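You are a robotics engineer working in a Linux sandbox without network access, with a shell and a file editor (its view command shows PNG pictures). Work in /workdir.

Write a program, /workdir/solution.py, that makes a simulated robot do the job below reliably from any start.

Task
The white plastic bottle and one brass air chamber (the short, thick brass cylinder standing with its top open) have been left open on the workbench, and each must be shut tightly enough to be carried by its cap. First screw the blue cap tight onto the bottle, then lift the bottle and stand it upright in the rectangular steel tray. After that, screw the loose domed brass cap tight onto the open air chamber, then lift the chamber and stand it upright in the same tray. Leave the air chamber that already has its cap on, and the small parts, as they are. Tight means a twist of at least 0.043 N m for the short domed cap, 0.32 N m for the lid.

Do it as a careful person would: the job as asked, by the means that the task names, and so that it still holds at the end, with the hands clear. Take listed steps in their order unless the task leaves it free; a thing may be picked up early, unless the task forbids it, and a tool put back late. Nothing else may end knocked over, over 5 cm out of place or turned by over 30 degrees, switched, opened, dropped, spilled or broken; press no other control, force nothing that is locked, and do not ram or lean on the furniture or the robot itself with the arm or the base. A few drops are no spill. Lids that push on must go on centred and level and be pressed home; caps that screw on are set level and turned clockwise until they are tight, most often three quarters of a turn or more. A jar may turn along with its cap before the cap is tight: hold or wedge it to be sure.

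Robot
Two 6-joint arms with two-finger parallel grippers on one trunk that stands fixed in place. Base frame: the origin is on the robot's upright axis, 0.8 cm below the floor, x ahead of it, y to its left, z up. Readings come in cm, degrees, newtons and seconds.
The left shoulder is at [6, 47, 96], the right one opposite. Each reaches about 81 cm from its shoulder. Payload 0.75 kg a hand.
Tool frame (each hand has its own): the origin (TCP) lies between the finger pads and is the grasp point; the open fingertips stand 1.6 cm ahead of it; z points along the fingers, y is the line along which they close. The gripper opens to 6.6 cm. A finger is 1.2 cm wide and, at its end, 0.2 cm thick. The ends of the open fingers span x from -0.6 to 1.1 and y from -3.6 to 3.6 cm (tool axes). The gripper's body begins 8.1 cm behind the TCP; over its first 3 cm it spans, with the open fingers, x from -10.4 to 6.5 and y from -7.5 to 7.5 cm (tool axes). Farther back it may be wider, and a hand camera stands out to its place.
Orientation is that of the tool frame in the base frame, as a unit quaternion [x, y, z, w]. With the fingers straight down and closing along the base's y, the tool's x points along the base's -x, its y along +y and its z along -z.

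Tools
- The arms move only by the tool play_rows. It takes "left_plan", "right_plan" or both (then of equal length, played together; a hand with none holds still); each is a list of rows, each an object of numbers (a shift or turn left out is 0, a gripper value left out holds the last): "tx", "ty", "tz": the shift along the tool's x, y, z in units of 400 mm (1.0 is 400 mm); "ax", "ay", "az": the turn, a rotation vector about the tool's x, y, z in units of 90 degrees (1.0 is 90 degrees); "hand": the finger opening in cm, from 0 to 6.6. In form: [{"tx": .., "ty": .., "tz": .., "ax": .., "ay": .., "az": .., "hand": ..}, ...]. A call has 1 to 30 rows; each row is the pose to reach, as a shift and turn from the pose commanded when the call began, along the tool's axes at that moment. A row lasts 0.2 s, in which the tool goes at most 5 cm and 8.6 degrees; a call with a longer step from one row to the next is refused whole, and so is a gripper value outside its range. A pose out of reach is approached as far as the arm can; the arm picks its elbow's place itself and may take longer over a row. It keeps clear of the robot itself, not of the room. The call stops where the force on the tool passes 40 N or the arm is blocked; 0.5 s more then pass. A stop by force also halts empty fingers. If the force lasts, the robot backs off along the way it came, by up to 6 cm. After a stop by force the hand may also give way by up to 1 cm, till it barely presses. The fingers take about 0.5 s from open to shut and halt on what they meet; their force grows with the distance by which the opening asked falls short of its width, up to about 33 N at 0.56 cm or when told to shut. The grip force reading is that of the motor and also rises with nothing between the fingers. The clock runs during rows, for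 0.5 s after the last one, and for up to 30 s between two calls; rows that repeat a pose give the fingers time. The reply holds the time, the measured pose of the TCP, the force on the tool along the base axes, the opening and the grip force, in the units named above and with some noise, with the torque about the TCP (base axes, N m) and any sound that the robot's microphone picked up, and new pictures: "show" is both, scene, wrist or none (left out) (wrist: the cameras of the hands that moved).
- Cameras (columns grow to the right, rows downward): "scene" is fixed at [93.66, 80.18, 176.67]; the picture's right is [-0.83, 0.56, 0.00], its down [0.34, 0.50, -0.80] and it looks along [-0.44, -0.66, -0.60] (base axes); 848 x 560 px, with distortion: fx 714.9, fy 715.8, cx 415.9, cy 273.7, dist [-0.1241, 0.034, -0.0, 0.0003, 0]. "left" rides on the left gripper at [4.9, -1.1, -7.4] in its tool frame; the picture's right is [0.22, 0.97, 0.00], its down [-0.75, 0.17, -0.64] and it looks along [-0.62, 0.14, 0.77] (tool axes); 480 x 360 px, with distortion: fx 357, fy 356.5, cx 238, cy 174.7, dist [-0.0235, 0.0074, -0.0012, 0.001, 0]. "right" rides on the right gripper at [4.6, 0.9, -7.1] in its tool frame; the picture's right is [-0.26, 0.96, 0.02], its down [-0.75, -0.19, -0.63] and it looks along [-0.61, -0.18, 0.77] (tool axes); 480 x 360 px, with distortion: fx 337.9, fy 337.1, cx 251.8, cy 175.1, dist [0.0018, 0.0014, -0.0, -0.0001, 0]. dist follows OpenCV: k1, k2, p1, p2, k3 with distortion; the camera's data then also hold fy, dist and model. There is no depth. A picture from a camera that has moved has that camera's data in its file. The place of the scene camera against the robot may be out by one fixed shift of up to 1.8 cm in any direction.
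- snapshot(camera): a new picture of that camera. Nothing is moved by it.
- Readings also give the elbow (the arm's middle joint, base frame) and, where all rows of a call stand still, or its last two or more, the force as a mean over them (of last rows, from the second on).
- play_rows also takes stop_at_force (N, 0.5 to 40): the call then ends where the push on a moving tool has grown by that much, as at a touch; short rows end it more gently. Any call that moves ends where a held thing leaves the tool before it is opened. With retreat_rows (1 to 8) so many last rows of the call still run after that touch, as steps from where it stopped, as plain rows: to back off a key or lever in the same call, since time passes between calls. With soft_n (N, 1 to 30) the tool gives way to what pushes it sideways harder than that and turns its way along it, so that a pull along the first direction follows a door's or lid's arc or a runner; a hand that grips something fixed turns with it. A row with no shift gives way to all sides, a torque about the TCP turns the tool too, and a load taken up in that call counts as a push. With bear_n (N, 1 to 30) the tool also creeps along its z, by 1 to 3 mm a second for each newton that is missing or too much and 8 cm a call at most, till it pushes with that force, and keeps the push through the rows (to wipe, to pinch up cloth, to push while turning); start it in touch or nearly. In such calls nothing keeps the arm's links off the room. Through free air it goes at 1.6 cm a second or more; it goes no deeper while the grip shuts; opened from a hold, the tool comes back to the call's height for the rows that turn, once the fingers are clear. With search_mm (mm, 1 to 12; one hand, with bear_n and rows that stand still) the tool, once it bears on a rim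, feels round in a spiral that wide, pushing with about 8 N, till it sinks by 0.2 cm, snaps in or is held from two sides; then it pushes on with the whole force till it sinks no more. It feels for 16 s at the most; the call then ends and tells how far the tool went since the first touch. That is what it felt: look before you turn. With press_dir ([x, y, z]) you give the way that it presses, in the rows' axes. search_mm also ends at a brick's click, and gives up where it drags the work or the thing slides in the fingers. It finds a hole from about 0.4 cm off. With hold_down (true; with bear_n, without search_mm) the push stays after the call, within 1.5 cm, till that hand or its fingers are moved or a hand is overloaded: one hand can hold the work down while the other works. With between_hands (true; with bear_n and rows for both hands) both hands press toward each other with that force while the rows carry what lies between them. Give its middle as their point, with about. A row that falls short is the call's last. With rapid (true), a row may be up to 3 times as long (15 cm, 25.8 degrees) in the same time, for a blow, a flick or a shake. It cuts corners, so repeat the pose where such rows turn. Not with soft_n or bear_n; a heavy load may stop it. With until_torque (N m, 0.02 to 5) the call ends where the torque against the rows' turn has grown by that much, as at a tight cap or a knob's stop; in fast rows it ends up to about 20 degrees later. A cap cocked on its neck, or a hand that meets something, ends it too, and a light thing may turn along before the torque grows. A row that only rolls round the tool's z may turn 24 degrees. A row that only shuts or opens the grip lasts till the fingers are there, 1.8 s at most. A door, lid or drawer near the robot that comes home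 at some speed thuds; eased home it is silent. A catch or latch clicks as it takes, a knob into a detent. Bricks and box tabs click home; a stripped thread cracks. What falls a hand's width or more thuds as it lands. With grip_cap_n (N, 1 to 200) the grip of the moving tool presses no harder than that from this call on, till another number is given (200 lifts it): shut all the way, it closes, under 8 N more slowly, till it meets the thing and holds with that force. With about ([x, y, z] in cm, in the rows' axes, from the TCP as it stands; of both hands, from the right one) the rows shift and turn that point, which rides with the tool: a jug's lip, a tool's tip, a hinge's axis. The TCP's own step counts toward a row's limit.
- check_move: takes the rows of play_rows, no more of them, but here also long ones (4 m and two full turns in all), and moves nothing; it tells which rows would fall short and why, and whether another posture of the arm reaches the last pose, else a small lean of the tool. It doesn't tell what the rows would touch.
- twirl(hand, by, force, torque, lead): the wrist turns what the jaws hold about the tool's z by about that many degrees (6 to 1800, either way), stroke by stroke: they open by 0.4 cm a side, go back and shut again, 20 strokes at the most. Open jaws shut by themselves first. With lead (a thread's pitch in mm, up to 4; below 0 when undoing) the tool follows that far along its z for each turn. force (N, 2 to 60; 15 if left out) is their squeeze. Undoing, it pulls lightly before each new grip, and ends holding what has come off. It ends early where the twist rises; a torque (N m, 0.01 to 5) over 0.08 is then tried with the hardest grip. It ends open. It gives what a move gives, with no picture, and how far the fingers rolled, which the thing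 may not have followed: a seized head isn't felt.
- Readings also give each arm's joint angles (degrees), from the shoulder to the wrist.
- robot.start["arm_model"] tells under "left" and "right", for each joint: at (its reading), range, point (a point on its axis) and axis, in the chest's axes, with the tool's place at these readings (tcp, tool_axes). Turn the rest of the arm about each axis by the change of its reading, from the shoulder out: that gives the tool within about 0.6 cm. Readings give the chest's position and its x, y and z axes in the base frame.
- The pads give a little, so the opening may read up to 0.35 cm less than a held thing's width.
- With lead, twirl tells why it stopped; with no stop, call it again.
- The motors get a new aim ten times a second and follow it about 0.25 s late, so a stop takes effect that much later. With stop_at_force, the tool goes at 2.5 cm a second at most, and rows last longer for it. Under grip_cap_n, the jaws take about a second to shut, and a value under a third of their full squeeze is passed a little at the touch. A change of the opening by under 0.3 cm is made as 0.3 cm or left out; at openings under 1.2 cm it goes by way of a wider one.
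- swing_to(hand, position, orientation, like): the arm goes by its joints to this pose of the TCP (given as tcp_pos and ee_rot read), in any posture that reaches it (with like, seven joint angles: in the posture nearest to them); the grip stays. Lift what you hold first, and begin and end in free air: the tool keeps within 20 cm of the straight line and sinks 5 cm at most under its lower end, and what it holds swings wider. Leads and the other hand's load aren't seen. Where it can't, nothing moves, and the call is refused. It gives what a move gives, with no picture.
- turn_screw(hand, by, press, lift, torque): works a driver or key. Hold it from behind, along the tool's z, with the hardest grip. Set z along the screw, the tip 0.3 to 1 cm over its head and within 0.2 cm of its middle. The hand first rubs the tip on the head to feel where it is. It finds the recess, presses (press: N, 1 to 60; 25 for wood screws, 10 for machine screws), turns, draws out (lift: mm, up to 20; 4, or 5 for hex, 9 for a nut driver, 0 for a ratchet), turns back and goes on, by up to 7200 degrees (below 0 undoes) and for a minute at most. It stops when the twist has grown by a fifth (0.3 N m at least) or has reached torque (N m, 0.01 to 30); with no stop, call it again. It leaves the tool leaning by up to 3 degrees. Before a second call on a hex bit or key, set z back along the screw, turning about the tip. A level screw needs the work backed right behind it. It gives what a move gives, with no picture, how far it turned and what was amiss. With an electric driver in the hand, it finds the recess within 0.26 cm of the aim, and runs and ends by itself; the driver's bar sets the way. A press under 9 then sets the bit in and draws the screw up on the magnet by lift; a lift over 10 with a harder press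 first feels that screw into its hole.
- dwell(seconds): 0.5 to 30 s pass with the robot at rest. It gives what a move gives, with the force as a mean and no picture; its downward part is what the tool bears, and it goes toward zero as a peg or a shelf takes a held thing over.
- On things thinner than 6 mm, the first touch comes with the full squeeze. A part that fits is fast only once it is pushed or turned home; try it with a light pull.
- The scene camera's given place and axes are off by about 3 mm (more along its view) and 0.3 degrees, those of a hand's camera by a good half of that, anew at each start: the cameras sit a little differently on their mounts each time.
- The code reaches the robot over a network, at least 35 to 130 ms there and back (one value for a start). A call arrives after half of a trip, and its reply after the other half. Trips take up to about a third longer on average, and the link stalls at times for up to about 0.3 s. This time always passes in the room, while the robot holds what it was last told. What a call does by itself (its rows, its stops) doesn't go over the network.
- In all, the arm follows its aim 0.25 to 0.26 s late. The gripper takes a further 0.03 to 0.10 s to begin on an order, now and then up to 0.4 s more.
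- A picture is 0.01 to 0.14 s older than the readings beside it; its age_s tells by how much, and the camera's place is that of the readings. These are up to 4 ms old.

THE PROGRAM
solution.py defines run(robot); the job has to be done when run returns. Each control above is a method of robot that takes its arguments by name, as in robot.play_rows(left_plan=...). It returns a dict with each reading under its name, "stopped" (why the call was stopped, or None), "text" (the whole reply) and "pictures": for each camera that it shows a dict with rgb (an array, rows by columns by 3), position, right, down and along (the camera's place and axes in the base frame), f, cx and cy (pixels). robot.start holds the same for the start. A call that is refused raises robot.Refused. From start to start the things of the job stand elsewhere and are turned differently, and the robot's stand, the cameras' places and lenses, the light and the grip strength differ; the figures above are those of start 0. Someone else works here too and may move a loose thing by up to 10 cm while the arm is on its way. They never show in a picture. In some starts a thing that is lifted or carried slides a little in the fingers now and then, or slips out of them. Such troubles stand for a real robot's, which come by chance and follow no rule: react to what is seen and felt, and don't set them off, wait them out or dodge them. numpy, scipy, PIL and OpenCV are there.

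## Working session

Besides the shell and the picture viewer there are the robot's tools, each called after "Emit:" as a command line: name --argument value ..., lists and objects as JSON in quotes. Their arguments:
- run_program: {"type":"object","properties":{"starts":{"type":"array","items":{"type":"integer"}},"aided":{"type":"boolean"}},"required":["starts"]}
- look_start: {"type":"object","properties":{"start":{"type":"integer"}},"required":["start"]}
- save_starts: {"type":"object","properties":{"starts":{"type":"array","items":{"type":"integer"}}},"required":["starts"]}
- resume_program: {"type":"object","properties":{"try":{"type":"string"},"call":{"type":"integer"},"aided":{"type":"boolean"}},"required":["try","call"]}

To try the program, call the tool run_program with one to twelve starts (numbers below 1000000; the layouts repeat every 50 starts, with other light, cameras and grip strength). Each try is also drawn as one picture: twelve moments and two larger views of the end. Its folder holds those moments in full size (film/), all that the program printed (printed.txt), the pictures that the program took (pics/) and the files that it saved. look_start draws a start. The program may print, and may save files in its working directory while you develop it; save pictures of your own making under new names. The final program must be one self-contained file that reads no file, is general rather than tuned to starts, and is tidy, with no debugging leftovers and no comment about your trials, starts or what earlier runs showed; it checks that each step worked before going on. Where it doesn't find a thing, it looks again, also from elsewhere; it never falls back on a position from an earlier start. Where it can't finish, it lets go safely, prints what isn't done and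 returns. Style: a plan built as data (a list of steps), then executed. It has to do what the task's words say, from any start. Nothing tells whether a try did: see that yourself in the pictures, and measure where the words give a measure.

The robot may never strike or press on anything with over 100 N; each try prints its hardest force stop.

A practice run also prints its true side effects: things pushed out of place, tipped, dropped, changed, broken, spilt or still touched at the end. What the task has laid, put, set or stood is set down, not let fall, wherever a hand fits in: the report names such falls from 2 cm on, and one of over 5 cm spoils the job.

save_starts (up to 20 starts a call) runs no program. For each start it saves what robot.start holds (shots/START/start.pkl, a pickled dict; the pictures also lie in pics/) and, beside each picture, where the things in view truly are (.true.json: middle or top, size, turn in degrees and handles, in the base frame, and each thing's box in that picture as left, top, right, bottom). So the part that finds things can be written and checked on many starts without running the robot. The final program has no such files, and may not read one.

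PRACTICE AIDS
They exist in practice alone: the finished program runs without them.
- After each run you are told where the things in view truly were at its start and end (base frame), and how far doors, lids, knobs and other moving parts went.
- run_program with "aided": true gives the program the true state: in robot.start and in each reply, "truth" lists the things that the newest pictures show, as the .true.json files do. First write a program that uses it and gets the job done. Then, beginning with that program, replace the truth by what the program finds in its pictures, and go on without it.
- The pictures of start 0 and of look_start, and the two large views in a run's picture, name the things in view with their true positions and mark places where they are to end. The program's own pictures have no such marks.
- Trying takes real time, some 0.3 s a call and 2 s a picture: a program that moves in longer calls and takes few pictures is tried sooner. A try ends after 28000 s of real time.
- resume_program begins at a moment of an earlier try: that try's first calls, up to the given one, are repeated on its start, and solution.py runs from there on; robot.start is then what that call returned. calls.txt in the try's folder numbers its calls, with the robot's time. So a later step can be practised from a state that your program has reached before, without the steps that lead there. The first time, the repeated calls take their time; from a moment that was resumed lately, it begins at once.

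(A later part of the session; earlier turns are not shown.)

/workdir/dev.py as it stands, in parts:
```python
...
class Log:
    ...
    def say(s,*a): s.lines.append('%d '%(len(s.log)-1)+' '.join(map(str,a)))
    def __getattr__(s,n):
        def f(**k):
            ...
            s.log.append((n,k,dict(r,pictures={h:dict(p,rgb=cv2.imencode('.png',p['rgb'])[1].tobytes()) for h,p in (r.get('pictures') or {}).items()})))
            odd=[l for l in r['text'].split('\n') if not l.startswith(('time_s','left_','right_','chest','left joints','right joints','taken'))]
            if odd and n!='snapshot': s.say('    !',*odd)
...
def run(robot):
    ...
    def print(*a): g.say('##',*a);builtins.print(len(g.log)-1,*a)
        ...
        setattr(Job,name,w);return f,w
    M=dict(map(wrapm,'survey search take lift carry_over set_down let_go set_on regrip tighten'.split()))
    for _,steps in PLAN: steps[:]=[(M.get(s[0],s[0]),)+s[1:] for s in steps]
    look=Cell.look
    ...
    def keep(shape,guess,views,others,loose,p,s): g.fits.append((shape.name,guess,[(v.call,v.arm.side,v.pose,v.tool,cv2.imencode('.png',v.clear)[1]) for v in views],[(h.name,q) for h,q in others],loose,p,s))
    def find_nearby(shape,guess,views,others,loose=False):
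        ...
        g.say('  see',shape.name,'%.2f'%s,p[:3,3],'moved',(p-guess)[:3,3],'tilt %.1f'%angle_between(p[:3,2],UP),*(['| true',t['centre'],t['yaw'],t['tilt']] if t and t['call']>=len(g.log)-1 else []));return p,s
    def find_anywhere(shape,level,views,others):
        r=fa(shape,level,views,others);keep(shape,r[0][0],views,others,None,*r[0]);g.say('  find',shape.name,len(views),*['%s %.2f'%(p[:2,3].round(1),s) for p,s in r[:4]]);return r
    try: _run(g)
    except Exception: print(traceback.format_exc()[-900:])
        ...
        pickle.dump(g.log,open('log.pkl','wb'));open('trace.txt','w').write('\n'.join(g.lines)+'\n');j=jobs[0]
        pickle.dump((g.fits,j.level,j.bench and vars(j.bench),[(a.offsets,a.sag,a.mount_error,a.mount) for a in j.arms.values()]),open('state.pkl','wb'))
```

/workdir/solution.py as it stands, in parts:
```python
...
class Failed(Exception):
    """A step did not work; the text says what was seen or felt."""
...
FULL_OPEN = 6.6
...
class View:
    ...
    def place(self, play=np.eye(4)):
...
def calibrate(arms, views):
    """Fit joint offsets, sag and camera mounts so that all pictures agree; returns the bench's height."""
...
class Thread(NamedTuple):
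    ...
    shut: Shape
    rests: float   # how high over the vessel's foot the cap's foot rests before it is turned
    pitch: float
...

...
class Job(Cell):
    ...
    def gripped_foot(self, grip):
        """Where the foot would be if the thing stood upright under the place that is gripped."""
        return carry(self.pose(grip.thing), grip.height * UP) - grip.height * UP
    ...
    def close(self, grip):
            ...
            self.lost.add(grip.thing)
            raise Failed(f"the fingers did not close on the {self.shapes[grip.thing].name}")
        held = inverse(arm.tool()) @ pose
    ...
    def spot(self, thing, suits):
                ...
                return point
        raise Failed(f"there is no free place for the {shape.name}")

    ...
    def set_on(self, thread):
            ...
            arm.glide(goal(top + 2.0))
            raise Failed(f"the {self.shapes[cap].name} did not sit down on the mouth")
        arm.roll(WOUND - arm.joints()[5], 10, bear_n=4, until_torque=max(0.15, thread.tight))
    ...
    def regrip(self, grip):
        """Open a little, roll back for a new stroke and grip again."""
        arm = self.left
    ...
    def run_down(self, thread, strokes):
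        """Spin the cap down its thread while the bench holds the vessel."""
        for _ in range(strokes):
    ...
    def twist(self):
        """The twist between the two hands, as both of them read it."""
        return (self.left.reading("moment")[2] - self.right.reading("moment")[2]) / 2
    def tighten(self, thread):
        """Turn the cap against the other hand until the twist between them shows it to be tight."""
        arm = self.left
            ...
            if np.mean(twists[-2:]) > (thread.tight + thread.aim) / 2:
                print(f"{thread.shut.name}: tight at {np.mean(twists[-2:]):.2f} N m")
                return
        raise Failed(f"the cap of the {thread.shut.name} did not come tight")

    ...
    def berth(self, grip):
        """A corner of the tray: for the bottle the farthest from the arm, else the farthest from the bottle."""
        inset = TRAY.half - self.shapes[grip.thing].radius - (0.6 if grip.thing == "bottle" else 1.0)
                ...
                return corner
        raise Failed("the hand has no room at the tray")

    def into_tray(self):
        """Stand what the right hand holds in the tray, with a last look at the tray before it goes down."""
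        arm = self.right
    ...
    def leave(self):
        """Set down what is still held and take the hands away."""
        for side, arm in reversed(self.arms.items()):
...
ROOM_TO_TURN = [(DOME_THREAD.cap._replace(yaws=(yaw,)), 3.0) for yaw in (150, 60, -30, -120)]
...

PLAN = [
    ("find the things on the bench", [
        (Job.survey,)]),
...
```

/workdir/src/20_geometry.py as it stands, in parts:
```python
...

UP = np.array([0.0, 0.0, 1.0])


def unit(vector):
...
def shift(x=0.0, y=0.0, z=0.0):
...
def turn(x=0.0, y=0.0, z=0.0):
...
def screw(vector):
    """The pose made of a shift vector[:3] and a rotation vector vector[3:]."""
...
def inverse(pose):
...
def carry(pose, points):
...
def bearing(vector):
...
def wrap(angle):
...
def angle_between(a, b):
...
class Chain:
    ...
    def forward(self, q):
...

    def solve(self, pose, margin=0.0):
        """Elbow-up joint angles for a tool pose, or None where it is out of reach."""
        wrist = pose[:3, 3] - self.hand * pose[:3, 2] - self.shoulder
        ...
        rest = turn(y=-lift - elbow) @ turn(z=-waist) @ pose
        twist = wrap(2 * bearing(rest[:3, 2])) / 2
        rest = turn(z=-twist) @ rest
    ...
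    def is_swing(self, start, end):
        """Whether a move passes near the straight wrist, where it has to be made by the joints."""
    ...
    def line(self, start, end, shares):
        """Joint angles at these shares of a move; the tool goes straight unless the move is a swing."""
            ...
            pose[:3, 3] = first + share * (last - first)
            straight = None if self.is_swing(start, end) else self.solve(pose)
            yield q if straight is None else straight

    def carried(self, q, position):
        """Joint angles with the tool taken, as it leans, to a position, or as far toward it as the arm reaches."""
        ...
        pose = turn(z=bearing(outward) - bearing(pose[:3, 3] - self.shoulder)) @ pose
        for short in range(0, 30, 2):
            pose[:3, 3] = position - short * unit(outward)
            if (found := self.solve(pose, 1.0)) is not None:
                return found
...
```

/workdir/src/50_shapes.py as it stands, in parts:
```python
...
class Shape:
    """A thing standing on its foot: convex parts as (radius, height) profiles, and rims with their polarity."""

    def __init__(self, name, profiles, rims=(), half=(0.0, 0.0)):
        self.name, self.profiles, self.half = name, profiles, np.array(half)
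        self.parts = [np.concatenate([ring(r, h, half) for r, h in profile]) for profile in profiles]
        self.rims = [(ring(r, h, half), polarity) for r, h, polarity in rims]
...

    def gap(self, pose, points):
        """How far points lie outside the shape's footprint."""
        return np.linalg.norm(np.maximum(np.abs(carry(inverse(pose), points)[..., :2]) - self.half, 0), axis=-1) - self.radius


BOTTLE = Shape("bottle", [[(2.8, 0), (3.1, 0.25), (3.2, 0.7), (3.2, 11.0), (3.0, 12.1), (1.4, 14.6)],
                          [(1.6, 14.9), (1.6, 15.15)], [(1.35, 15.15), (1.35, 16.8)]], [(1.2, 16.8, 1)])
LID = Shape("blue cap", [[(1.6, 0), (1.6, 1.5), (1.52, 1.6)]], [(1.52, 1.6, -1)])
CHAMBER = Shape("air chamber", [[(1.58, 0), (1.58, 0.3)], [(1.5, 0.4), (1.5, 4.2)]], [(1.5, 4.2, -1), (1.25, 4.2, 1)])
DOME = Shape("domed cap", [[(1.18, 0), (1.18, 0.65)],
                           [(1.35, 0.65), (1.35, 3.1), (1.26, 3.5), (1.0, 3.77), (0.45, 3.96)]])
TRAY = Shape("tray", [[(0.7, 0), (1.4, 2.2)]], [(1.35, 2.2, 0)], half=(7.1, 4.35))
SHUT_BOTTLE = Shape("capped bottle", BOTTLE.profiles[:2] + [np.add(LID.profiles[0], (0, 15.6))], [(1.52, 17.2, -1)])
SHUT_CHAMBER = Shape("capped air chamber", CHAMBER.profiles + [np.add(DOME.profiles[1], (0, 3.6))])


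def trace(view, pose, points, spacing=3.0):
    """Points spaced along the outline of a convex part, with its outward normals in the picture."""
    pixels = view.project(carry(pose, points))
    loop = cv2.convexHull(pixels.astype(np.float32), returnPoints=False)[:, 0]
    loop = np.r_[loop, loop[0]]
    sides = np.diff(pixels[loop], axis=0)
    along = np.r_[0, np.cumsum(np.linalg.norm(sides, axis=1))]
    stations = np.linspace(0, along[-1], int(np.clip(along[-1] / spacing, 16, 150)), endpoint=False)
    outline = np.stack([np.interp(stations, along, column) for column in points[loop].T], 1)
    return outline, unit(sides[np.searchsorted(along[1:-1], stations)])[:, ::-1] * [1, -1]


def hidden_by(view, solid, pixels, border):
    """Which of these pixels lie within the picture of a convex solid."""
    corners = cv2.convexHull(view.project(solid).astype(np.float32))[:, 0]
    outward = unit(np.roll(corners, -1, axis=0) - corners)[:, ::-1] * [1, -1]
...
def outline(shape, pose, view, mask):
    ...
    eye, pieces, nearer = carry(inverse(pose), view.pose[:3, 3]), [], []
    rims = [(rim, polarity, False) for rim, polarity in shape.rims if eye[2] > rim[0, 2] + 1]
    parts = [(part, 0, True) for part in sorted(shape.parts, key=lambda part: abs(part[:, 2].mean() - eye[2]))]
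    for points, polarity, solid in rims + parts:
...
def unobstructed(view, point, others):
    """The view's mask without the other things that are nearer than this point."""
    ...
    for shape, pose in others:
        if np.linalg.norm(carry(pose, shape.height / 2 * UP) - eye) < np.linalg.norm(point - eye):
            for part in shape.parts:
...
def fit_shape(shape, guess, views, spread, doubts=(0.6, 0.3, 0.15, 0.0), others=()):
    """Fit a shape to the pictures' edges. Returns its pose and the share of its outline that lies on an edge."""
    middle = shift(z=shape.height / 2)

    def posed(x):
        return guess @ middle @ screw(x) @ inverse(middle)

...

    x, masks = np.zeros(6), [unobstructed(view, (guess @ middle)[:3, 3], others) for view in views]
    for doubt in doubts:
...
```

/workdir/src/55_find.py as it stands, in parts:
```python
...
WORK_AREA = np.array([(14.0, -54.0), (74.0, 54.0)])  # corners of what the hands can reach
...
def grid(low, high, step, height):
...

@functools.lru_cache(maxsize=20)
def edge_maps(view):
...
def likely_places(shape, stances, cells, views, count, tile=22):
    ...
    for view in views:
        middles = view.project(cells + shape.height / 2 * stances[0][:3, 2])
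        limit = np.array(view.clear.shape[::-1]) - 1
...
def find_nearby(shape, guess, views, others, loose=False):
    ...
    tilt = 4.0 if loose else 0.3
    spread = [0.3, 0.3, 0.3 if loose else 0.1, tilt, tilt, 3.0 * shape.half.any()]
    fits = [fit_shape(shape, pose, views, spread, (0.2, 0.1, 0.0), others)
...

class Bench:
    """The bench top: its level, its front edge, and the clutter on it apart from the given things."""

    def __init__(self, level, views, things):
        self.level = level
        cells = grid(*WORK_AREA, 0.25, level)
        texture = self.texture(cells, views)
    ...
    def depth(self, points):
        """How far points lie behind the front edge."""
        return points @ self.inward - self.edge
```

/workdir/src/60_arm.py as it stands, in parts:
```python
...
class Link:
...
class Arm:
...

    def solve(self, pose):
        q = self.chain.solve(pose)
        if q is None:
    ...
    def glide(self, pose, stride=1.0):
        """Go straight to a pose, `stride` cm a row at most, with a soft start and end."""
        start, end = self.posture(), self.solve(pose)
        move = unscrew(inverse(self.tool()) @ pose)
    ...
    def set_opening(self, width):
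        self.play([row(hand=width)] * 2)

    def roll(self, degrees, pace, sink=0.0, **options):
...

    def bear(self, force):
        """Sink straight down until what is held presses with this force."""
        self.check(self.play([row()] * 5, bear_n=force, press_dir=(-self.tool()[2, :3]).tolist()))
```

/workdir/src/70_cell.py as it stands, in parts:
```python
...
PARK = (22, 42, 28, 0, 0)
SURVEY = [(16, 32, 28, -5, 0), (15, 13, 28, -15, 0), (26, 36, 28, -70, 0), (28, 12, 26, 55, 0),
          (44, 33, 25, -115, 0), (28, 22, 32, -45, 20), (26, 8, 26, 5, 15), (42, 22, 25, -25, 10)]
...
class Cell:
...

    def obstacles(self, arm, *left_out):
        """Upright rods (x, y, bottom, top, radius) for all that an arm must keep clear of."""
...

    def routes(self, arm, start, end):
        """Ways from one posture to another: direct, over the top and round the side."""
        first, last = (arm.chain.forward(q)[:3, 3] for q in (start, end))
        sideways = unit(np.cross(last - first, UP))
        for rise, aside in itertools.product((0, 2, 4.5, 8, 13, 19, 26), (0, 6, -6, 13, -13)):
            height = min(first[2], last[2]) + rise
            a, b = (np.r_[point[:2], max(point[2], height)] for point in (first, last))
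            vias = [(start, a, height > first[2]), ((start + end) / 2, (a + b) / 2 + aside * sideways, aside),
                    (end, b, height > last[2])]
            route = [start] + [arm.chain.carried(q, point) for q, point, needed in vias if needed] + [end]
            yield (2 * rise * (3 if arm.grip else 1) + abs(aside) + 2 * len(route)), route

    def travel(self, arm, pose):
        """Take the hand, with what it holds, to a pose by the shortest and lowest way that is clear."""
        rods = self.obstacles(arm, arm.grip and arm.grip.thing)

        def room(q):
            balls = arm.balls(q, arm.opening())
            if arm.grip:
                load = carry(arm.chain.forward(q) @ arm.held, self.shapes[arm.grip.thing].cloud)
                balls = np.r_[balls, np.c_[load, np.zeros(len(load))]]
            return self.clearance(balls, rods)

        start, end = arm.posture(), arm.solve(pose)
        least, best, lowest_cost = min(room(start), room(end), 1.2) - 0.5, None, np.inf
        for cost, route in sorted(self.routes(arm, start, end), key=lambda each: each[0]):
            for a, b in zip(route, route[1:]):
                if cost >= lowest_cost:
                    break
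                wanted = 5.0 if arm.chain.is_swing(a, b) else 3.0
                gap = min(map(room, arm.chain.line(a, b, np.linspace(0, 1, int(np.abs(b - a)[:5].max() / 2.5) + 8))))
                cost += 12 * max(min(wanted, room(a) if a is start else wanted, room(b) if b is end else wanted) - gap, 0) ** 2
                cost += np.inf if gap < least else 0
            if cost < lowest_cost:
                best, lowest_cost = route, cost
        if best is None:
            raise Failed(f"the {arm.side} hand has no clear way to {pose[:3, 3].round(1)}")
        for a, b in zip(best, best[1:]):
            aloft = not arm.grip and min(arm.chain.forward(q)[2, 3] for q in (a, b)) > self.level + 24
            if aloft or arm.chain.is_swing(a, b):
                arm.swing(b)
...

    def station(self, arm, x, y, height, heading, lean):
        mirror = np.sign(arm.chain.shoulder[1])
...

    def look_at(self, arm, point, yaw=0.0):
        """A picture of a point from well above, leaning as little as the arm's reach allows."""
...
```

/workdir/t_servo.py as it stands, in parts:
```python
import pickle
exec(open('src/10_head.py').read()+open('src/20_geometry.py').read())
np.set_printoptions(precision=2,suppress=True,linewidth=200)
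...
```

View /workdir/v/a.png

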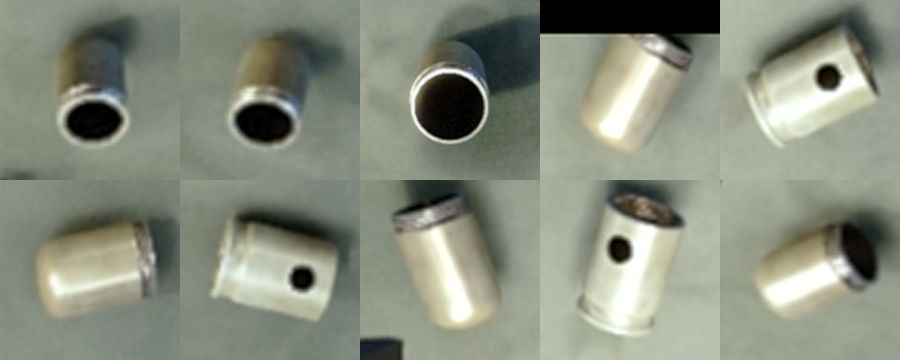

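```bash
cd /workdir && cp -r src src_v1 && python3 - <<'E'
import re
def sub(f,a,b,n=1):
    s=open('src/'+f).read();assert s.count(a)>=1,(f,a);open('src/'+f,'w').write(s.replace(a,b) if n==0 else s.replace(a,b,n))
def between(f,a,b,new):
    s=open('src/'+f).read();i=s.index(a);j=s.index(b,i) if b else len(s);open('src/'+f,'w').write(s[:i]+new+s[j:])
g='20_geometry.py'
sub(g,'''    def solve(self, pose, margin=0.0):
        """Elbow-up joint angles for a tool pose, or None where it is out of reach."""''','''    def solve(self, pose, margin=0.0, twist=0.0):
        """Elbow-up joint angles for a tool pose, with the forearm roll near `twist`; None if it is out of reach."""''')
sub(g,"twist = wrap(2 * bearing(rest[:3, 2])) / 2","twist = twist + wrap(2 * (bearing(rest[:3, 2]) - twist)) / 2")
sub(g,"else self.solve(pose)\n","else self.solve(pose, twist=q[3])\n")
sub(g,"for short in range(0, 30, 2):","for short in range(30):")
sub(g,"self.solve(pose, 1.0)","self.solve(pose, REACH, q[3])")
sub(g,"UP = np.array([0.0, 0.0, 1.0])\n","UP = np.array([0.0, 0.0, 1.0])\nREACH = 2.5  # how far an arm stays short of its full stretch, where its joints' friction reads as a great force\n")
s='50_shapes.py'
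sub(s,'''    def __init__(self, name, profiles, rims=(), half=(0.0, 0.0)):
        self.name, self.profiles, self.half = name, profiles, np.array(half)
''','''    def __init__(self, name, profiles, rims=(), half=(0.0, 0.0), sure=0.5):
        self.name, self.profiles, self.half = name, profiles, np.array(half)
        self.sure = sure  # the share of its outline that must be seen for it to count as found
''')
between(s,"    def gap(self","def trace",'''    def gap(self, pose, points):
        """How far points lie outside the shape's bounding prism."""
        local = np.abs(carry(inverse(pose), points) - self.height / 2 * UP)
        return np.maximum(np.linalg.norm(np.maximum(local[..., :2] - self.half, 0), axis=-1) - self.radius,
                          local[..., 2] - self.height / 2)

    def middle(self, pose):
        return carry(pose, self.height / 2 * UP)

    def underside(self, pose):
        """The point under the middle that is as low as the shape's lowest."""
        return np.r_[self.middle(pose)[:2], carry(pose, np.concatenate(self.parts))[:, 2].min()]

    def stance(self, heading, tip):
        """The pose in which it rests on the origin, tipped toward a heading by 0, 90 or 180 degrees."""
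        rise = self.radius if tip == 90 else self.height / 2
        return shift(z=rise) @ turn(z=heading) @ turn(y=tip) @ shift(z=-self.height / 2)


BOTTLE = Shape("bottle", [[(2.8, 0), (3.1, 0.25), (3.2, 0.7), (3.2, 11.0), (3.0, 12.1), (1.4, 14.6)],
                          [(1.6, 14.9), (1.6, 15.15)], [(1.35, 15.15), (1.35, 16.8)]], [(1.2, 16.8, 1)], sure=0.55)
LID = Shape("blue cap", [[(1.6, 0), (1.6, 1.5), (1.52, 1.6)]], [(1.52, 1.6, -1), (1.42, 0, 1)])
CHAMBER = Shape("air chamber", [[(1.58, 0), (1.58, 0.3)], [(1.5, 0.4), (1.5, 4.2)]], [(1.5, 4.2, -1), (1.25, 4.2, 1)])
DOME = Shape("domed cap", [[(1.18, 0), (1.18, 0.65)], [(1.35, 0.65), (1.35, 3.1), (1.26, 3.5), (1.0, 3.77), (0.45, 3.96)]],
             [(1.07, 0, 1)], sure=0.45)
TRAY = Shape("tray", [[(0.7, 0), (1.4, 2.2)]], [(1.35, 2.2, 0)], half=(7.1, 4.35))
SHUT_BOTTLE = Shape("capped bottle", BOTTLE.profiles[:2] + [np.add(LID.profiles[0], (0, 15.6))], [(1.52, 17.2, -1)])
SHUT_CHAMBER = Shape("capped air chamber", CHAMBER.profiles + [np.add(DOME.profiles[1], (0, 3.6))], sure=0.45)


''')
sub(s,"for rim, polarity in shape.rims if eye[2] > rim[0, 2] + 1]","for rim, polarity in shape.rims\n            if (eye[2] > rim[0, 2] + 1 if rim[0, 2] else eye[2] < -1)]")
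sub(s,"np.linalg.norm(carry(pose, shape.height / 2 * UP) - eye)","np.linalg.norm(shape.middle(pose) - eye)")
sub(s,"    middle = shift(z=shape.height / 2)\n","    middle = shape.middle(guess)\n")
sub(s,"return guess @ middle @ screw(x) @ inverse(middle)","return shift(*middle) @ screw(x) @ shift(*-middle) @ guess")
sub(s,"unobstructed(view, (guess @ middle)[:3, 3], others)","unobstructed(view, middle, others)")
f='55_find.py'
sub(f,"cells + shape.height / 2 * stances[0][:3, 2]","cells + shape.middle(stances[0])")
sub(f,"tilt, tilt, 3.0 * shape.half.any()]","tilt, tilt, 4.0]")
between(f,"def find_anywhere","class Bench",'''def find_anywhere(shape, tip, floor, views, others):
    """The likeliest fits, as (pose, support), of a shape that rests on the floor function tipped by this angle."""
    oblong = shape.half.any() or tip == 90
    stances = [shape.stance(heading, tip) for heading in (range(0, 180, 12) if oblong else [0])]
    cells = grid(*WORK_AREA, 1.0 if shape.half.any() else 0.6 if oblong else 0.4, 0.0)
    cells[..., 2] = floor(cells)
    places = likely_places(shape, stances, cells, views, 5)
    places += [pose @ shift(z=shape.height) @ turn(x=180) for pose in places if tip == 90]
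    return [fit_shape(shape, pose, views, [0.7, 0.7, 0.15, 0, 0, 7 * oblong], doubts, others)
            for pose in places for doubts in ((0.5, 0.2, 0.0), (0.0, 0.0))]


''')
sub(f,'''    """The bench top: its level, its front edge, and the clutter on it apart from the given things."""

    def __init__(self, level, views, things):
        self.level = level
''','''    """The bench top as it was first seen: its front edge, and the clutter on it apart from the given things."""

    def __init__(self, level, views, things):
        self.views, self.things = views, things
''')
sub(f,'''        return points @ self.inward - self.edge
''','''        return points @ self.inward - self.edge

    def explains(self, shape, pose, support):
        """Whether a fit is about as good in the first pictures, where none of the things stood there."""
        return (all(other.gap(place, shape.middle(pose)) > 1.0 for other, place in self.things if other is not TRAY)
                and fit_shape(shape, pose, self.views, [0.1] * 3 + [0] * 3, [0.0], self.things)[1] > 0.7 * support)
''')
a='60_arm.py'
sub(a,'''    def solve(self, pose):
        q = self.chain.solve(pose)''','''    def solve(self, pose, twist=0.0):
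        q = self.chain.solve(pose, twist=twist)''')
sub(a,"start, end = self.posture(), self.solve(pose)","start, end = self.posture(), self.solve(pose, self.posture()[3])")
sub(a,'''        self.play([row(hand=width)] * 2)
''','''        if abs(self.opening() - width) > 0.3:
            self.play([row(hand=width)] * 2)
''')
sub(a,'''    def bear(self, force):
        """Sink straight down until what is held presses with this force."""
        self.check(self.play([row()] * 5, bear_n=force, press_dir=(-self.tool()[2, :3]).tolist()))
''','''    def bear(self, force, **options):
        """Sink straight down until what is held presses with this force."""
        self.play([row()] * 5, bear_n=force, press_dir=(-self.tool()[2, :3]).tolist(), **options)

    def holds(self, thing):
        return bool(self.grip) and self.grip.thing == thing

    def has_lost_hold(self):
        return self.opening() < self.grip.width - 0.8
''')
c='70_cell.py'
between(c,"SURVEY = [","    def obstacles",'''SURVEYS = [[(16, 32, 28, -5, 0), (15, 13, 28, -15, 0), (26, 36, 28, -70, 0), (28, 12, 26, 55, 0),
            (44, 33, 25, -115, 0), (28, 22, 32, -45, 20), (26, 8, 26, 5, 15), (42, 22, 25, -25, 10)],
           [(36, 44, 26, -20, 0), (44, 42, 26, -150, 0), (36, 26, 26, 40, 0), (36, 22, 26, -140, 0),
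            (34, 16, 26, -50, 5), (22, 20, 27, 20, 0)]]
THINGS = {"bottle": BOTTLE, "tray": TRAY, "chamber": CHAMBER, "lid": LID, "dome": DOME}
VESSEL_OF = {"lid": "bottle", "dome": "chamber"}
START_HEIGHT = 27.4  # about how high over the bench the hands begin
CLUTTER_HEIGHT = 2.0
TRAY_FLOOR = 0.4
TRUNK = (0.0, 0.0, 0.0, 200.0, 4.0)


class Cell:
    """The two arms, the bench, and what is known of each thing of the job."""

    def __init__(self, robot):
        self.link = Link(robot)
        self.left, self.right = Arm(self.link, "left"), Arm(self.link, "right")
        self.arms = {"left": self.left, "right": self.right}
        self.level = min(arm.tool()[2, 3] for arm in self.arms.values()) - START_HEIGHT
        self.bench = None
        self.shapes = dict(THINGS)
        self.poses = {}  # a cap has none of its own while it is on its vessel
        self.tight = set()

    def other(self, arm):
        return self.left if arm is self.right else self.right

    def pose(self, thing):
        for arm in (self.right, self.left):
            if arm.holds(thing):
                return arm.tool() @ arm.held
        return self.poses[thing]

    def foot(self, thing):
        return self.shapes[thing].underside(self.pose(thing))

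    def note(self, thing, pose):
        self.poses[thing] = pose
        for arm in self.arms.values():
            if arm.holds(thing):
                arm.held = inverse(arm.tool()) @ pose

    def floor(self, points):
        """The height of what things rest on at these points: the bench, or the tray's floor."""
        if "tray" not in self.poses:
            return self.level
        inside = np.abs(carry(inverse(self.poses["tray"]), points * [1, 1, 0] + self.level * UP)[..., :2]) < TRAY.half
        return self.level + TRAY_FLOOR * inside.all(-1)

    def is_capped(self, vessel):
        return self.shapes[vessel] is not THINGS[vessel]

    def is_tight(self, vessel):
        return vessel in self.tight

    def is_upright(self, thing):
        return thing in self.poses and angle_between(self.pose(thing)[:3, 2], UP) < 10

    def is_in_tray(self, vessel):
        return self.is_tight(vessel) and self.is_upright(vessel) and self.floor(self.foot(vessel)) > self.level

    def things_but(self, *left_out):
        return [(self.shapes[thing], self.pose(thing)) for thing in self.poses if thing not in left_out]

''')
between(c,"    def routes","    def station",'''    def routes(self, arm, start, end):
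        """Ways from one posture to another, with their costs: direct, over the top and round the side."""
        first, last = (arm.chain.forward(q)[:3, 3] for q in (start, end))
        sideways, step = unit(np.cross(last - first, UP)), abs(last[2] - first[2])
        for rise, aside in itertools.product((-step, -step / 2, 0, 2, 4.5, 8, 13, 20), (0, 6, -6, 13, -13)):
            height = max(first[2], last[2]) + rise
            a, b = (np.r_[point[:2], max(point[2], height)] for point in (first, last))
            vias = [(start, a, height > first[2] + 0.5), ((start + end) / 2, (a + b) / 2 + aside * sideways, aside),
                    (end, b, height > last[2] + 0.5)]
            route = [start] + [arm.chain.carried(q, point) for q, point, needed in vias if needed] + [end]
            yield max(rise, 0) * (6 if arm.grip else 2) + abs(aside) + 2 * len(route), route

    def travel(self, arm, pose):
        """Take the hand, with what it holds, to a pose by the shortest and lowest way that is clear."""
        rods = self.obstacles(arm, arm.grip and arm.grip.thing)

        def room(q):
            balls = arm.balls(q, arm.opening())
            if arm.grip:
                load = carry(arm.chain.forward(q) @ arm.held, self.shapes[arm.grip.thing].cloud)
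                balls = np.r_[balls, np.c_[load, np.zeros(len(load))]]
            return self.clearance(balls, rods)

        def risk(a, b):
            gaps = [room(q) for q in arm.chain.line(a, b, np.linspace(0, 1, int(np.abs(b - a)[:5].max() / 2.5) + 8))]
            wanted = min([5.0 if arm.chain.is_swing(a, b) else 3.0] + gaps[:1] * (a is start) + gaps[-1:] * (b is end))
            return np.inf if min(gaps) < least else 12 * max(wanted - min(gaps), 0) ** 2

        start, end = arm.posture(), arm.solve(pose)
        least, best, lowest_cost = min(room(start), room(end), 1.2) - 0.5, None, np.inf
        for cost, route in sorted(self.routes(arm, start, end), key=lambda each: each[0]):
            for a, b in zip(route, route[1:]):
                cost += risk(a, b) if cost < lowest_cost else 0
            if cost < lowest_cost:
                best, lowest_cost = route, cost
        if best is None:
            raise Failed(f"the {arm.side} hand has no clear way to {pose[:3, 3].round(1)}")
        for a, b in zip(best, best[1:]):
            aloft = not arm.grip and min(arm.chain.forward(q)[2, 3] for q in (a, b)) > self.level + 24
            if aloft or arm.chain.is_swing(a, b):
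                arm.swing(b)
            else:
                arm.glide(arm.chain.forward(b), 1.5 if arm.grip else 3.0)

''')
between(c,"    def look_at",None,'''    def look_at(self, arm, point, yaws=(0, 25, -25, 50, -50)):
        """A picture of a point from well above, leaning as little as the arm's reach allows."""
        rods = self.obstacles(arm)
        for yaw, lean in itertools.product(yaws, range(0, 40, 5)):
            above = arm.toward(np.r_[point[:2], self.level + 25], lean, yaw)
            heading = unit(np.cross(above[:3, 1], UP))
            pose = shift(*heading * (5 + lean / 8 - 30 * np.tan(np.radians(27 + lean)))) @ above
            q = arm.chain.solve(pose, REACH)
            if q is not None and self.clearance(arm.balls(q, FULL_OPEN), rods) > 3:
                return self.look_from(arm, pose)
        raise Failed(f"the {arm.side} camera cannot be brought to see {point.round(1)}")

    def sight(self, thing, views, loose=False):
        """Refine a thing's pose from pictures that should show it."""
        shape = self.shapes[thing]
        pose, support = find_nearby(shape, self.pose(thing), views, self.things_but(thing), loose)
        if support < shape.sure:
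            raise Failed(f"the {shape.name} is not seen where it should be")
        self.note(thing, pose)

    def confirm(self, thing, view):
        """Check that a thing still stands where it was measured."""
        shape, spread = self.shapes[thing], [0.15, 0.15, 0.1, 0.5, 0.5, 0.5]
        if fit_shape(shape, self.pose(thing), [view], spread, (0.3, 0.1, 0.0), self.things_but(thing))[1] < 0.45:
            raise Failed(f"the {shape.name} is no longer where it was")

    def find(self, thing, views):
        """Find a thing anywhere in these pictures; once the work has begun it may also have fallen over."""
        self.poses.pop(thing, None)
        shape, others = self.shapes[thing], self.things_but()
        tips = (0, 90, 180) if self.bench and shape is not TRAY else (0,)
        fits = [fit for tip in tips for fit in find_anywhere(shape, tip, self.floor, views, others)]
        for pose, support in sorted(fits, key=lambda fit: -fit[1]):
            taken = any(other.gap(place, shape.middle(pose)) < 0.5 for other, place in others
                        if TRAY not in (shape, other))
            if support > shape.sure and not taken and not (self.bench and self.bench.explains(shape, pose, support)):
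                self.poses[thing] = pose
                return

    def find_all(self, views):
        """Find all things anew, with any cap that has come off again; returns the names of the missing."""
        self.poses = {}
        for thing in THINGS:
            if not self.is_tight(VESSEL_OF.get(thing)):
                self.find(thing, views)
        for cap, vessel in VESSEL_OF.items():
            if cap in self.poses and self.is_capped(vessel):
                self.shapes[vessel] = THINGS[vessel]
                self.find(vessel, views)
        return [shape.name for thing, shape in self.shapes.items()
                if thing not in self.poses and not (thing in VESSEL_OF and self.is_capped(VESSEL_OF[thing]))]

    def survey(self):
        """Picture the bench from many sides and find the things; the first pictures also calibrate the arms."""
        views = []
        for side, arm in self.arms.items():
            self.park(side)
            arm.set_opening(FULL_OPEN)
        for stations in SURVEYS:
            for side, arm in self.arms.items():
                views += [self.look_from(arm, self.station(arm, *station)) for station in stations]
                self.park(side)
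            if not self.bench:
                self.level = calibrate([self.left, self.right], views)
            if not (missing := self.find_all(views)):
                self.bench = self.bench or Bench(self.level, views, self.things_but())
                return
        raise Failed("not found: " + ", ".join(missing))


''')
sub(f,"        return (all(other.gap(place, shape.middle(pose)) > 1.0 for other, place in self.things if other is not TRAY)\n","        return (all(other.gap(place, shape.middle(pose)) > 1.0 for other, place in self.things\n                    if other is shape or other is not TRAY)\n")
sub(f,"maxsize=20","maxsize=28")
E
cat > src/80_job.py <<'E'
# ---------------------------------------------------------------- handling the things

class Grip(NamedTuple):
    side: str
    thing: str
    height: float  # where the pads hold, along the thing's axis from its foot
    depth: float   # how far ahead of the TCP that is
    width: float
    lean: float = 0.0
    yaws: tuple = (0, 30, -30, 60, -60, 90, -90, 120, -120)

    @property
    def gape(self):
        return min(self.width + 2.4, FULL_OPEN)


class Thread(NamedTuple):
    loose: Grip    # the hold on the loose cap
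    cap: Grip      # the hold on the cap once it is on its vessel
    shut: Shape
    rests: float   # how high over the vessel's foot the cap's foot rests before it is turned
    pitch: float
    tight: float   # N m asked for
    aim: float     # N m applied, so that the reading's noise leaves no doubt
    nip: float     # degrees for each of the last small twists


WOUND, UNWOUND = 150.0, -150.0  # the wrist roll at the end and at the start of a stroke
HOVER = 7.0                     # how far back a hand looks before it goes in
CARRY = 2.0                     # how high over the bench things are carried
HOLD_OUT = 5.5                  # how high the chamber is held for the other hand to fit under it
ASKEW = (0, -15, 15, -30, 30)
CROSSWISE = (90, -90)

BOTTLE_BODY = Grip("right", "bottle", 10.3, 0.0, 6.4, 85, ASKEW)
CHAMBER_BODY = Grip("right", "chamber", 2.3, 0.5, 3.0, 88, ASKEW)
CHAMBER_CARRY = Grip("right", "chamber", 3.3, 0.8, 3.0, 35, ASKEW)
LID_THREAD = Thread(Grip("left", "lid", 0.95, 1.0, 3.2), Grip("left", "bottle", 16.6, 1.0, 3.2, yaws=(-UNWOUND,)),
                    SHUT_BOTTLE, rests=15.8, pitch=0.3, tight=0.32, aim=0.48, nip=3.0)
DOME_THREAD = Thread(Grip("left", "dome", 1.6, 1.0, 2.7), Grip("left", "chamber", 5.7, 1.0, 2.7, yaws=(90, 60, 30, 0)),
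                     SHUT_CHAMBER, rests=4.15, pitch=0.13, tight=0.043, aim=0.16, nip=1.0)


class Job(Cell):
    """The steps of the plan. Each raises Failed where it does not see or feel that it has worked."""

    def grasp(self, grip, foot, yaw):
        return self.arms[grip.side].toward(foot + grip.height * UP, grip.lean, yaw) @ shift(z=-grip.depth)

    def best_yaw(self, grip, foot, reach=REACH):
        """The first yaw in which a grip has reach and room with the thing standing at `foot`, or None."""
        arm, best, most = self.arms[grip.side], None, 0.4
        busy, rods = self.other(arm).grip and not self.other(arm).holds(grip.thing), None
        for yaw in grip.yaws:
            postures = [arm.chain.solve(self.grasp(grip, foot, yaw) @ shift(z=-back), reach) for back in (0, 3)]
            if most < 2.0 and all(q is not None and abs(q[4]) > 12 for q in postures):
                rods = self.obstacles(busy and arm, grip.thing) if rods is None else rods
                room = min(self.clearance(arm.balls(q, grip.gape), rods) for q in postures)
                if room > most + 0.05:
                    best, most = yaw, room
        return best

    def allows(self, needs):
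        """A test of places: whether each (grip, height over the place) has room and reach to spare there."""
        return lambda point: all(self.best_yaw(grip, point + rise * UP, REACH + 1.2) is not None
                                 for grip, rise in needs)

    def spot(self, thing, *wishes, near=None, ignoring=None):
        """The free place on the bench nearest to a thing that passes all tests of the first wish that can be met."""
        shape, here = self.shapes[thing], np.r_[self.foot(thing)[:2], self.level]
        size = shape.radius if self.is_upright(thing) else max(shape.radius, shape.height / 2)
        points = np.r_[[here], grid(*WORK_AREA, 1.5, self.level).reshape(-1, 3)]
        gaps = np.minimum(cdist(points[:, :2], self.obstacles(None, thing, ignoring)[:, :2]).min(1) - 1.0,
                          self.bench.depth(points))
        gaps[0] += np.inf if self.foot(thing)[2] < self.level + 0.7 else 0
        points = points[(gaps > size + 1.5) & (self.floor(points) == self.level)]
        points = points[np.argsort(np.linalg.norm(points - (here if near is None else near), axis=1))]
        for tests, point in itertools.product(wishes, points):
            if all(test(point) for test in tests):
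                return point
        raise Failed(f"there is no free place for the {shape.name}")

    def gripped_foot(self, grip):
        """Where the foot would be if the thing stood upright under the place that is gripped."""
        return carry(self.pose(grip.thing), grip.height * UP) - grip.height * UP

    def take(self, *grips):
        """Go in to a thing with the first grip that has room, looking again at each stop; returns the arm."""
        for grip in grips:
            arm = self.arms[grip.side]
            if arm.grip == grip:
                return arm
            if (yaw := self.best_yaw(grip, self.gripped_foot(grip))) is not None and not arm.grip:
                break
        else:
            raise Failed(f"no hand has room to grip the {self.shapes[grips[0].thing].name}")

        def goal(back):
            return self.grasp(grip, self.gripped_foot(grip), yaw) @ shift(z=-back)

        if not self.other(arm).grip:
            self.park(self.other(arm).side)
        arm.set_opening(grip.gape)
        self.travel(arm, arm.chain.forward(arm.chain.carried(arm.solve(goal(0)), goal(HOVER)[:3, 3])))
        for back, near in ((3.0, (0.2, 0.07, 0.3)), (0.0, (0.1, 0.07, 0.15))):
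            self.sight(grip.thing, [self.look(arm)], loose=self.other(arm).holds(grip.thing))
            arm.glide(goal(back), 0.7)
            arm.settle(goal(back), near)
        self.close(grip)
        return arm

    def close(self, grip):
        arm, pose = self.arms[grip.side], self.pose(grip.thing)
        arm.set_opening(0.0)
        held = inverse(arm.tool()) @ pose
        arm.grip, arm.held = grip, shift(y=-carry(held, grip.height * UP)[1]) @ held
        if not -0.65 < arm.opening() - grip.width < 0.15:
            self.let_go(grip.side)
            raise Failed(f"the fingers did not close on the {self.shapes[grip.thing].name}")

    def check_hold(self, arm, slide=0.7):
        """Feel that the thing is still held, and see how it sits; the bottle is too near to the camera for that."""
        grip, name = arm.grip, self.shapes[arm.grip.thing].name
        if arm.has_lost_hold():
            raise Failed(f"the {name} slipped out of the fingers")
        if grip.thing != "bottle":
            self.sight(grip.thing, [self.look(arm)], loose=True)
        if carry(inverse(arm.held), grip.depth * UP)[2] > grip.height + slide:
            raise Failed(f"the {name} slid in the fingers")

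    def lift(self, side):
        arm = self.arms[side]
        foot = self.foot(arm.grip.thing)
        goal = shift(z=max(self.floor(foot) + CARRY - foot[2], 0)) @ arm.tool()
        arm.glide(goal, 0.7)
        arm.settle(goal, (0.4, 0.4, 0.4), 2.0)
        self.check_hold(arm)

    def carry_over(self, arm, point, height=CARRY):
        """Carry what is held to `height` over a point, leaning so that it can be set down there."""
        grip, shape, point = arm.grip, self.shapes[arm.grip.thing], point + height * UP
        askew = wrap(4 * (bearing(-arm.held[[2, 0], 2]) - grip.lean)) / 4
        grip = grip._replace(lean=grip.lean + askew * (abs(askew) > 7))

        def pose(yaw):
            tool = arm.toward(point, grip.lean, yaw)
            return shift(*point - shape.underside(tool @ arm.held)) @ tool

        yaw = self.best_yaw(grip, np.r_[point[:2], carry(pose(0), grip.depth * UP)[2] - grip.height])
        if yaw is None:
            raise Failed(f"there is no room for the {shape.name}")
        self.travel(arm, pose(yaw))
        arm.settle(pose(yaw), (0.3, 0.3, 0.3))

    def rest(self, thing):
        """Note that a thing rests on the bench or in the tray."""
        foot, axis = self.foot(thing), self.pose(thing)[:3, 2]
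        tip = 90 * round(angle_between(axis, UP) / 90)
        self.note(thing, shift(*foot[:2], self.floor(foot)) @ self.shapes[thing].stance(bearing(axis), tip))

    def set_down(self, side):
        """Lower what is held until it bears on the bench or the tray."""
        arm = self.arms[side]
        thing, floor = arm.grip.thing, self.floor(self.foot(arm.grip.thing))
        arm.glide(shift(z=floor + 0.1 - self.foot(thing)[2]) @ arm.tool(), 0.5)
        arm.bear(3)
        miss = self.foot(thing)[2] - floor
        self.rest(thing)
        if abs(miss) > 1.2:
            raise Failed(f"the {self.shapes[thing].name} came to rest {miss:.1f} cm off its height")

    def let_go(self, side):
        """Open the fingers and draw them clear; they leave the bottle by way of its narrow neck."""
        arm = self.arms[side]
        grip, tool = arm.grip, arm.tool()
        self.note(grip.thing, self.pose(grip.thing))
        arm.set_opening(grip.gape)
        arm.grip = None
        if grip == BOTTLE_BODY:
            tool = shift(z=4.0) @ tool
            arm.glide(tool, 0.6)
        arm.glide(arm.chain.forward(arm.chain.carried(arm.posture(), carry(tool, (0, 0, -6.0)))))

    def move(self, grips, point):
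        """Set a thing down at a point unless it is there; the right hand stays on the bottle."""
        if np.linalg.norm(self.foot(grips[0].thing) - point) > 0.8:
            arm = self.take(*grips)
            self.lift(arm.side)
            self.carry_over(arm, point)
            self.check_hold(arm, np.inf)
            self.set_down(arm.side)
            if arm.grip != BOTTLE_BODY:
                self.let_go(arm.side)

    def bring(self, grip, needs, *tests):
        """Stand a small thing where the needed grips reach it, fetching it with a leaning hand if it is far."""
        grips = [grip._replace(side=side, lean=lean, yaws=ASKEW + (60, -60, 90, -90))
                 for side in self.arms for lean in (0, 15, 25, 35)]
        foot = self.foot(grip.thing)
        grips.sort(key=lambda each: not self.allows([(each, 0), (each, CARRY)])(foot))
        usable = [(each, 0) for each in grips if self.best_yaw(each, foot) is not None]
        self.move(grips, self.spot(grip.thing, [*tests, self.allows(needs + usable[:1])]))

    def stand_up(self, grip):
        """Put a fallen thing back on its foot by quarter turns, laying it crosswise to the arm in between."""
        for _ in range(4):
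            if self.is_upright(grip.thing):
                return
            axis, grips = self.pose(grip.thing)[:3, 2], []
            for lean, (side, arm) in itertools.product((-45, 0, 20, 35), self.arms.items()):
                along = bearing(axis) - bearing(self.gripped_foot(grip) - arm.chain.shoulder)
                yaws = (*CROSSWISE, 120, -120, 0) if axis[2] < -0.7 else (along, along + 180)[:1 + (lean >= 0)]
                grips.append(grip._replace(side=side, lean=lean, yaws=yaws))
            arm = self.take(*grips)
            self.lift(arm.side)
            low = min(self.shapes[grip.thing].radius - grip.height, 0)
            tests = {yaw: self.allows([(arm.grip._replace(lean=lean, yaws=(yaw,)), low) for lean in (45, -45)])
                     for yaw in CROSSWISE}
            point = self.spot(grip.thing, [lambda each: self.bench.depth(each) > 7, *tests.values()], tests.values())
            arm.grip = arm.grip._replace(lean=abs(arm.grip.lean), yaws=CROSSWISE)
            self.carry_over(arm, point)
            self.check_hold(arm, np.inf)
            self.set_down(arm.side)
            self.let_go(arm.side)
        raise Failed(f"the {self.shapes[grip.thing].name} could not be stood up")

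    def arrange(self):
        """Hold the bottle where the left hand reaches over it, with the blue cap well aside from the right hand."""
        def apart(bottle, lid, distance):
            hand = np.linspace(bottle, bottle + 20 * unit(self.right.chain.shoulder - bottle), 8)
            return np.linalg.norm((hand - lid)[:, :2], axis=1).min() > distance

        held, capped = self.allows([(BOTTLE_BODY, 0)]), self.allows([(LID_THREAD.cap, 0.5)])
        aside = functools.partial(apart, lid=self.foot("lid"), distance=15)
        self.take(BOTTLE_BODY)
        stand = self.spot("bottle", [aside, capped, held], [aside, held])
        self.move([BOTTLE_BODY], stand)
        if not capped(stand):
            stand = self.spot("bottle", [capped, held], ignoring="lid")
        self.bring(LID_THREAD.loose, [(LID_THREAD.loose, 0)], functools.partial(apart, stand, distance=14))
        self.park("left")
        self.move([BOTTLE_BODY], stand)

    def measure_mouth(self, vessel):
        """Look into the open vessel from two sides, as the cap will hide its mouth."""
        above = carry(self.pose(vessel), (self.shapes[vessel].height + 4.0) * UP)
        views = [self.look_from(self.left, self.left.toward(above, 0, yaw) @ shift(x=1.0)) for yaw in (0, -UNWOUND)]
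        self.sight(vessel, views, loose=self.right.holds(vessel))

    def set_on(self, thread):
        """Set the held cap level on its vessel's mouth, feeling for it where it does not sit down at once."""
        arm, cap, vessel = self.left, thread.loose.thing, thread.cap.thing
        mouth = carry(self.pose(vessel), self.shapes[vessel].height * UP)
        sunk = thread.rests - self.shapes[vessel].height

        def goal(height):
            tool = arm.toward(mouth, 0, -UNWOUND)
            return shift(*mouth + height * UP - (tool @ arm.held)[:3, 3]) @ tool

        def sits():
            return abs(self.pose(cap)[2, 3] - mouth[2] - sunk) < 0.55

        self.travel(arm, goal(2.0))
        for _ in range(3):
            self.check_hold(arm)
            self.confirm(vessel, self.look(arm))
            if not self.is_upright(cap):
                raise Failed(f"the {self.shapes[cap].name} is tilted in the fingers")
            arm.glide(goal(0.3), 0.4)
            arm.settle(goal(0.3), (0.06, 0.06, 0.2))
            arm.glide(goal(sunk), 0.3)
            arm.bear(4)
            if not sits():
                arm.bear(6, search_mm=5)
            if sits():
                return
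            arm.glide(goal(2.0))
        raise Failed(f"the {self.shapes[cap].name} did not sit down on the mouth")

    def start_thread(self, thread):
        """Give the cap its first stroke; one that binds early is cocked, and is backed off again."""
        arm, cap, vessel = self.left, thread.loose.thing, thread.cap.thing
        arm.roll(WOUND - arm.joints()[5], 10, bear_n=4, until_torque=max(0.15, thread.tight))
        if arm.joints()[5] < UNWOUND + 150:
            arm.roll(UNWOUND - 15 - arm.joints()[5], 10)
            arm.glide(shift(z=3.0) @ arm.tool(), 0.4)
            raise Failed(f"the {self.shapes[cap].name} bound on its thread")
        del self.poses[cap]
        self.shapes[vessel] = thread.shut
        arm.grip, arm.held = thread.cap, inverse(arm.tool()) @ self.pose(vessel)

    def regrip(self, grip):
        """Open a little, roll back for a new stroke and grip again."""
        arm, aloft = self.left, self.right.holds(grip.thing)
        if not aloft:
            self.rest(grip.thing)
        arm.set_opening(grip.gape)
        arm.grip = None
        arm.roll(UNWOUND - arm.joints()[5], 20)
        if not aloft:
            self.sight(grip.thing, [self.look(arm)])
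        arm.settle(self.grasp(grip, self.gripped_foot(grip), -UNWOUND), (0.1, 0.1, 0.15))
        self.close(grip)

    def run_down(self, thread, strokes):
        """Spin the cap down its thread while the bench holds the vessel."""
        for _ in range(strokes):
            self.regrip(thread.cap)
            if self.left.roll(WOUND - self.left.joints()[5], 10, bear_n=3, until_torque=0.15):
                break
        self.regrip(thread.cap)

    def twist(self):
        """The twist between the two hands, as both of them read it."""
        return (self.left.reading("moment")[2] - self.right.reading("moment")[2]) / 2

    def tighten(self, thread):
        """Turn the cap against the other hand until the twist between them shows it to be tight."""
        arm = self.left
        for _ in range(12):
            if arm.joints()[5] > WOUND - 50:
                self.regrip(thread.cap)
            stroke = WOUND - arm.joints()[5]
            if not arm.roll(stroke, 6, thread.pitch * stroke / 360, until_torque=max(0.1, thread.tight)):
                continue
            twists = [0.0]
            while len(twists) < 14 and arm.joints()[5] < WOUND + 18 and np.mean(twists[-2:]) < thread.aim:
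                arm.check(arm.play([row([0, 0, 0, 0, 0, thread.nip])]))
                twists.append(self.twist())
            if np.mean(twists[-2:]) > (thread.tight + thread.aim) / 2:
                print(f"{thread.shut.name}: tight at {np.mean(twists[-2:]):.2f} N m")
                self.tight.add(thread.cap.thing)
                return
        raise Failed(f"the cap of the {thread.shut.name} did not come tight")

    def hold_out(self):
        """Hold the chamber where the right hand can come in from the side and, if possible, fetch it later."""
        both = self.allows([(DOME_THREAD.cap, HOLD_OUT - 3), (CHAMBER_BODY, HOLD_OUT)])
        fetched = self.allows([(CHAMBER_CARRY, 0), (CHAMBER_CARRY, CARRY)])
        self.carry_over(self.left, point := self.spot("chamber", [both, fetched], [both]))
        self.check_hold(self.left)
        self.carry_over(self.left, point, HOLD_OUT)
        self.check_hold(self.left)

    def berth(self, grip):
        """A corner of the tray: for the bottle the farthest from the arm, else the farthest from the bottle."""
        inset = TRAY.half - self.shapes[grip.thing].radius - (0.6 if grip.thing == "bottle" else 1.0)
        corners = carry(self.pose("tray"), [(*inset * signs, 0) for signs in itertools.product((1, -1), repeat=2)])
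        corners[:, 2] = self.level + TRAY_FLOOR
        away = self.right.chain.shoulder if grip.thing == "bottle" else self.foot("bottle")
        for corner in sorted(corners, key=lambda corner: -np.linalg.norm(corner - away)):
            if np.linalg.norm(corner - away) > 6 and self.best_yaw(grip, corner) is not None:
                return corner
        raise Failed("the hand has no room at the tray")

    def up_to_tray(self):
        """Carry what the right hand holds low to the tray's side, and look at both with the other hand."""
        arm, thing = self.right, self.right.grip.thing
        way = self.foot(thing) - self.foot("tray")
        if np.linalg.norm(way) > 20:
            self.carry_over(arm, self.spot(thing, [self.allows([(arm.grip, 0)])], near=self.foot("tray") + 12 * unit(way)))
        view = self.look_at(self.left, (self.foot("tray") + self.foot(thing)) / 2)
        self.sight("tray", [view])
        if thing == "bottle":
            self.sight(thing, [view], loose=True)
        self.check_hold(arm)

    def into_tray(self):
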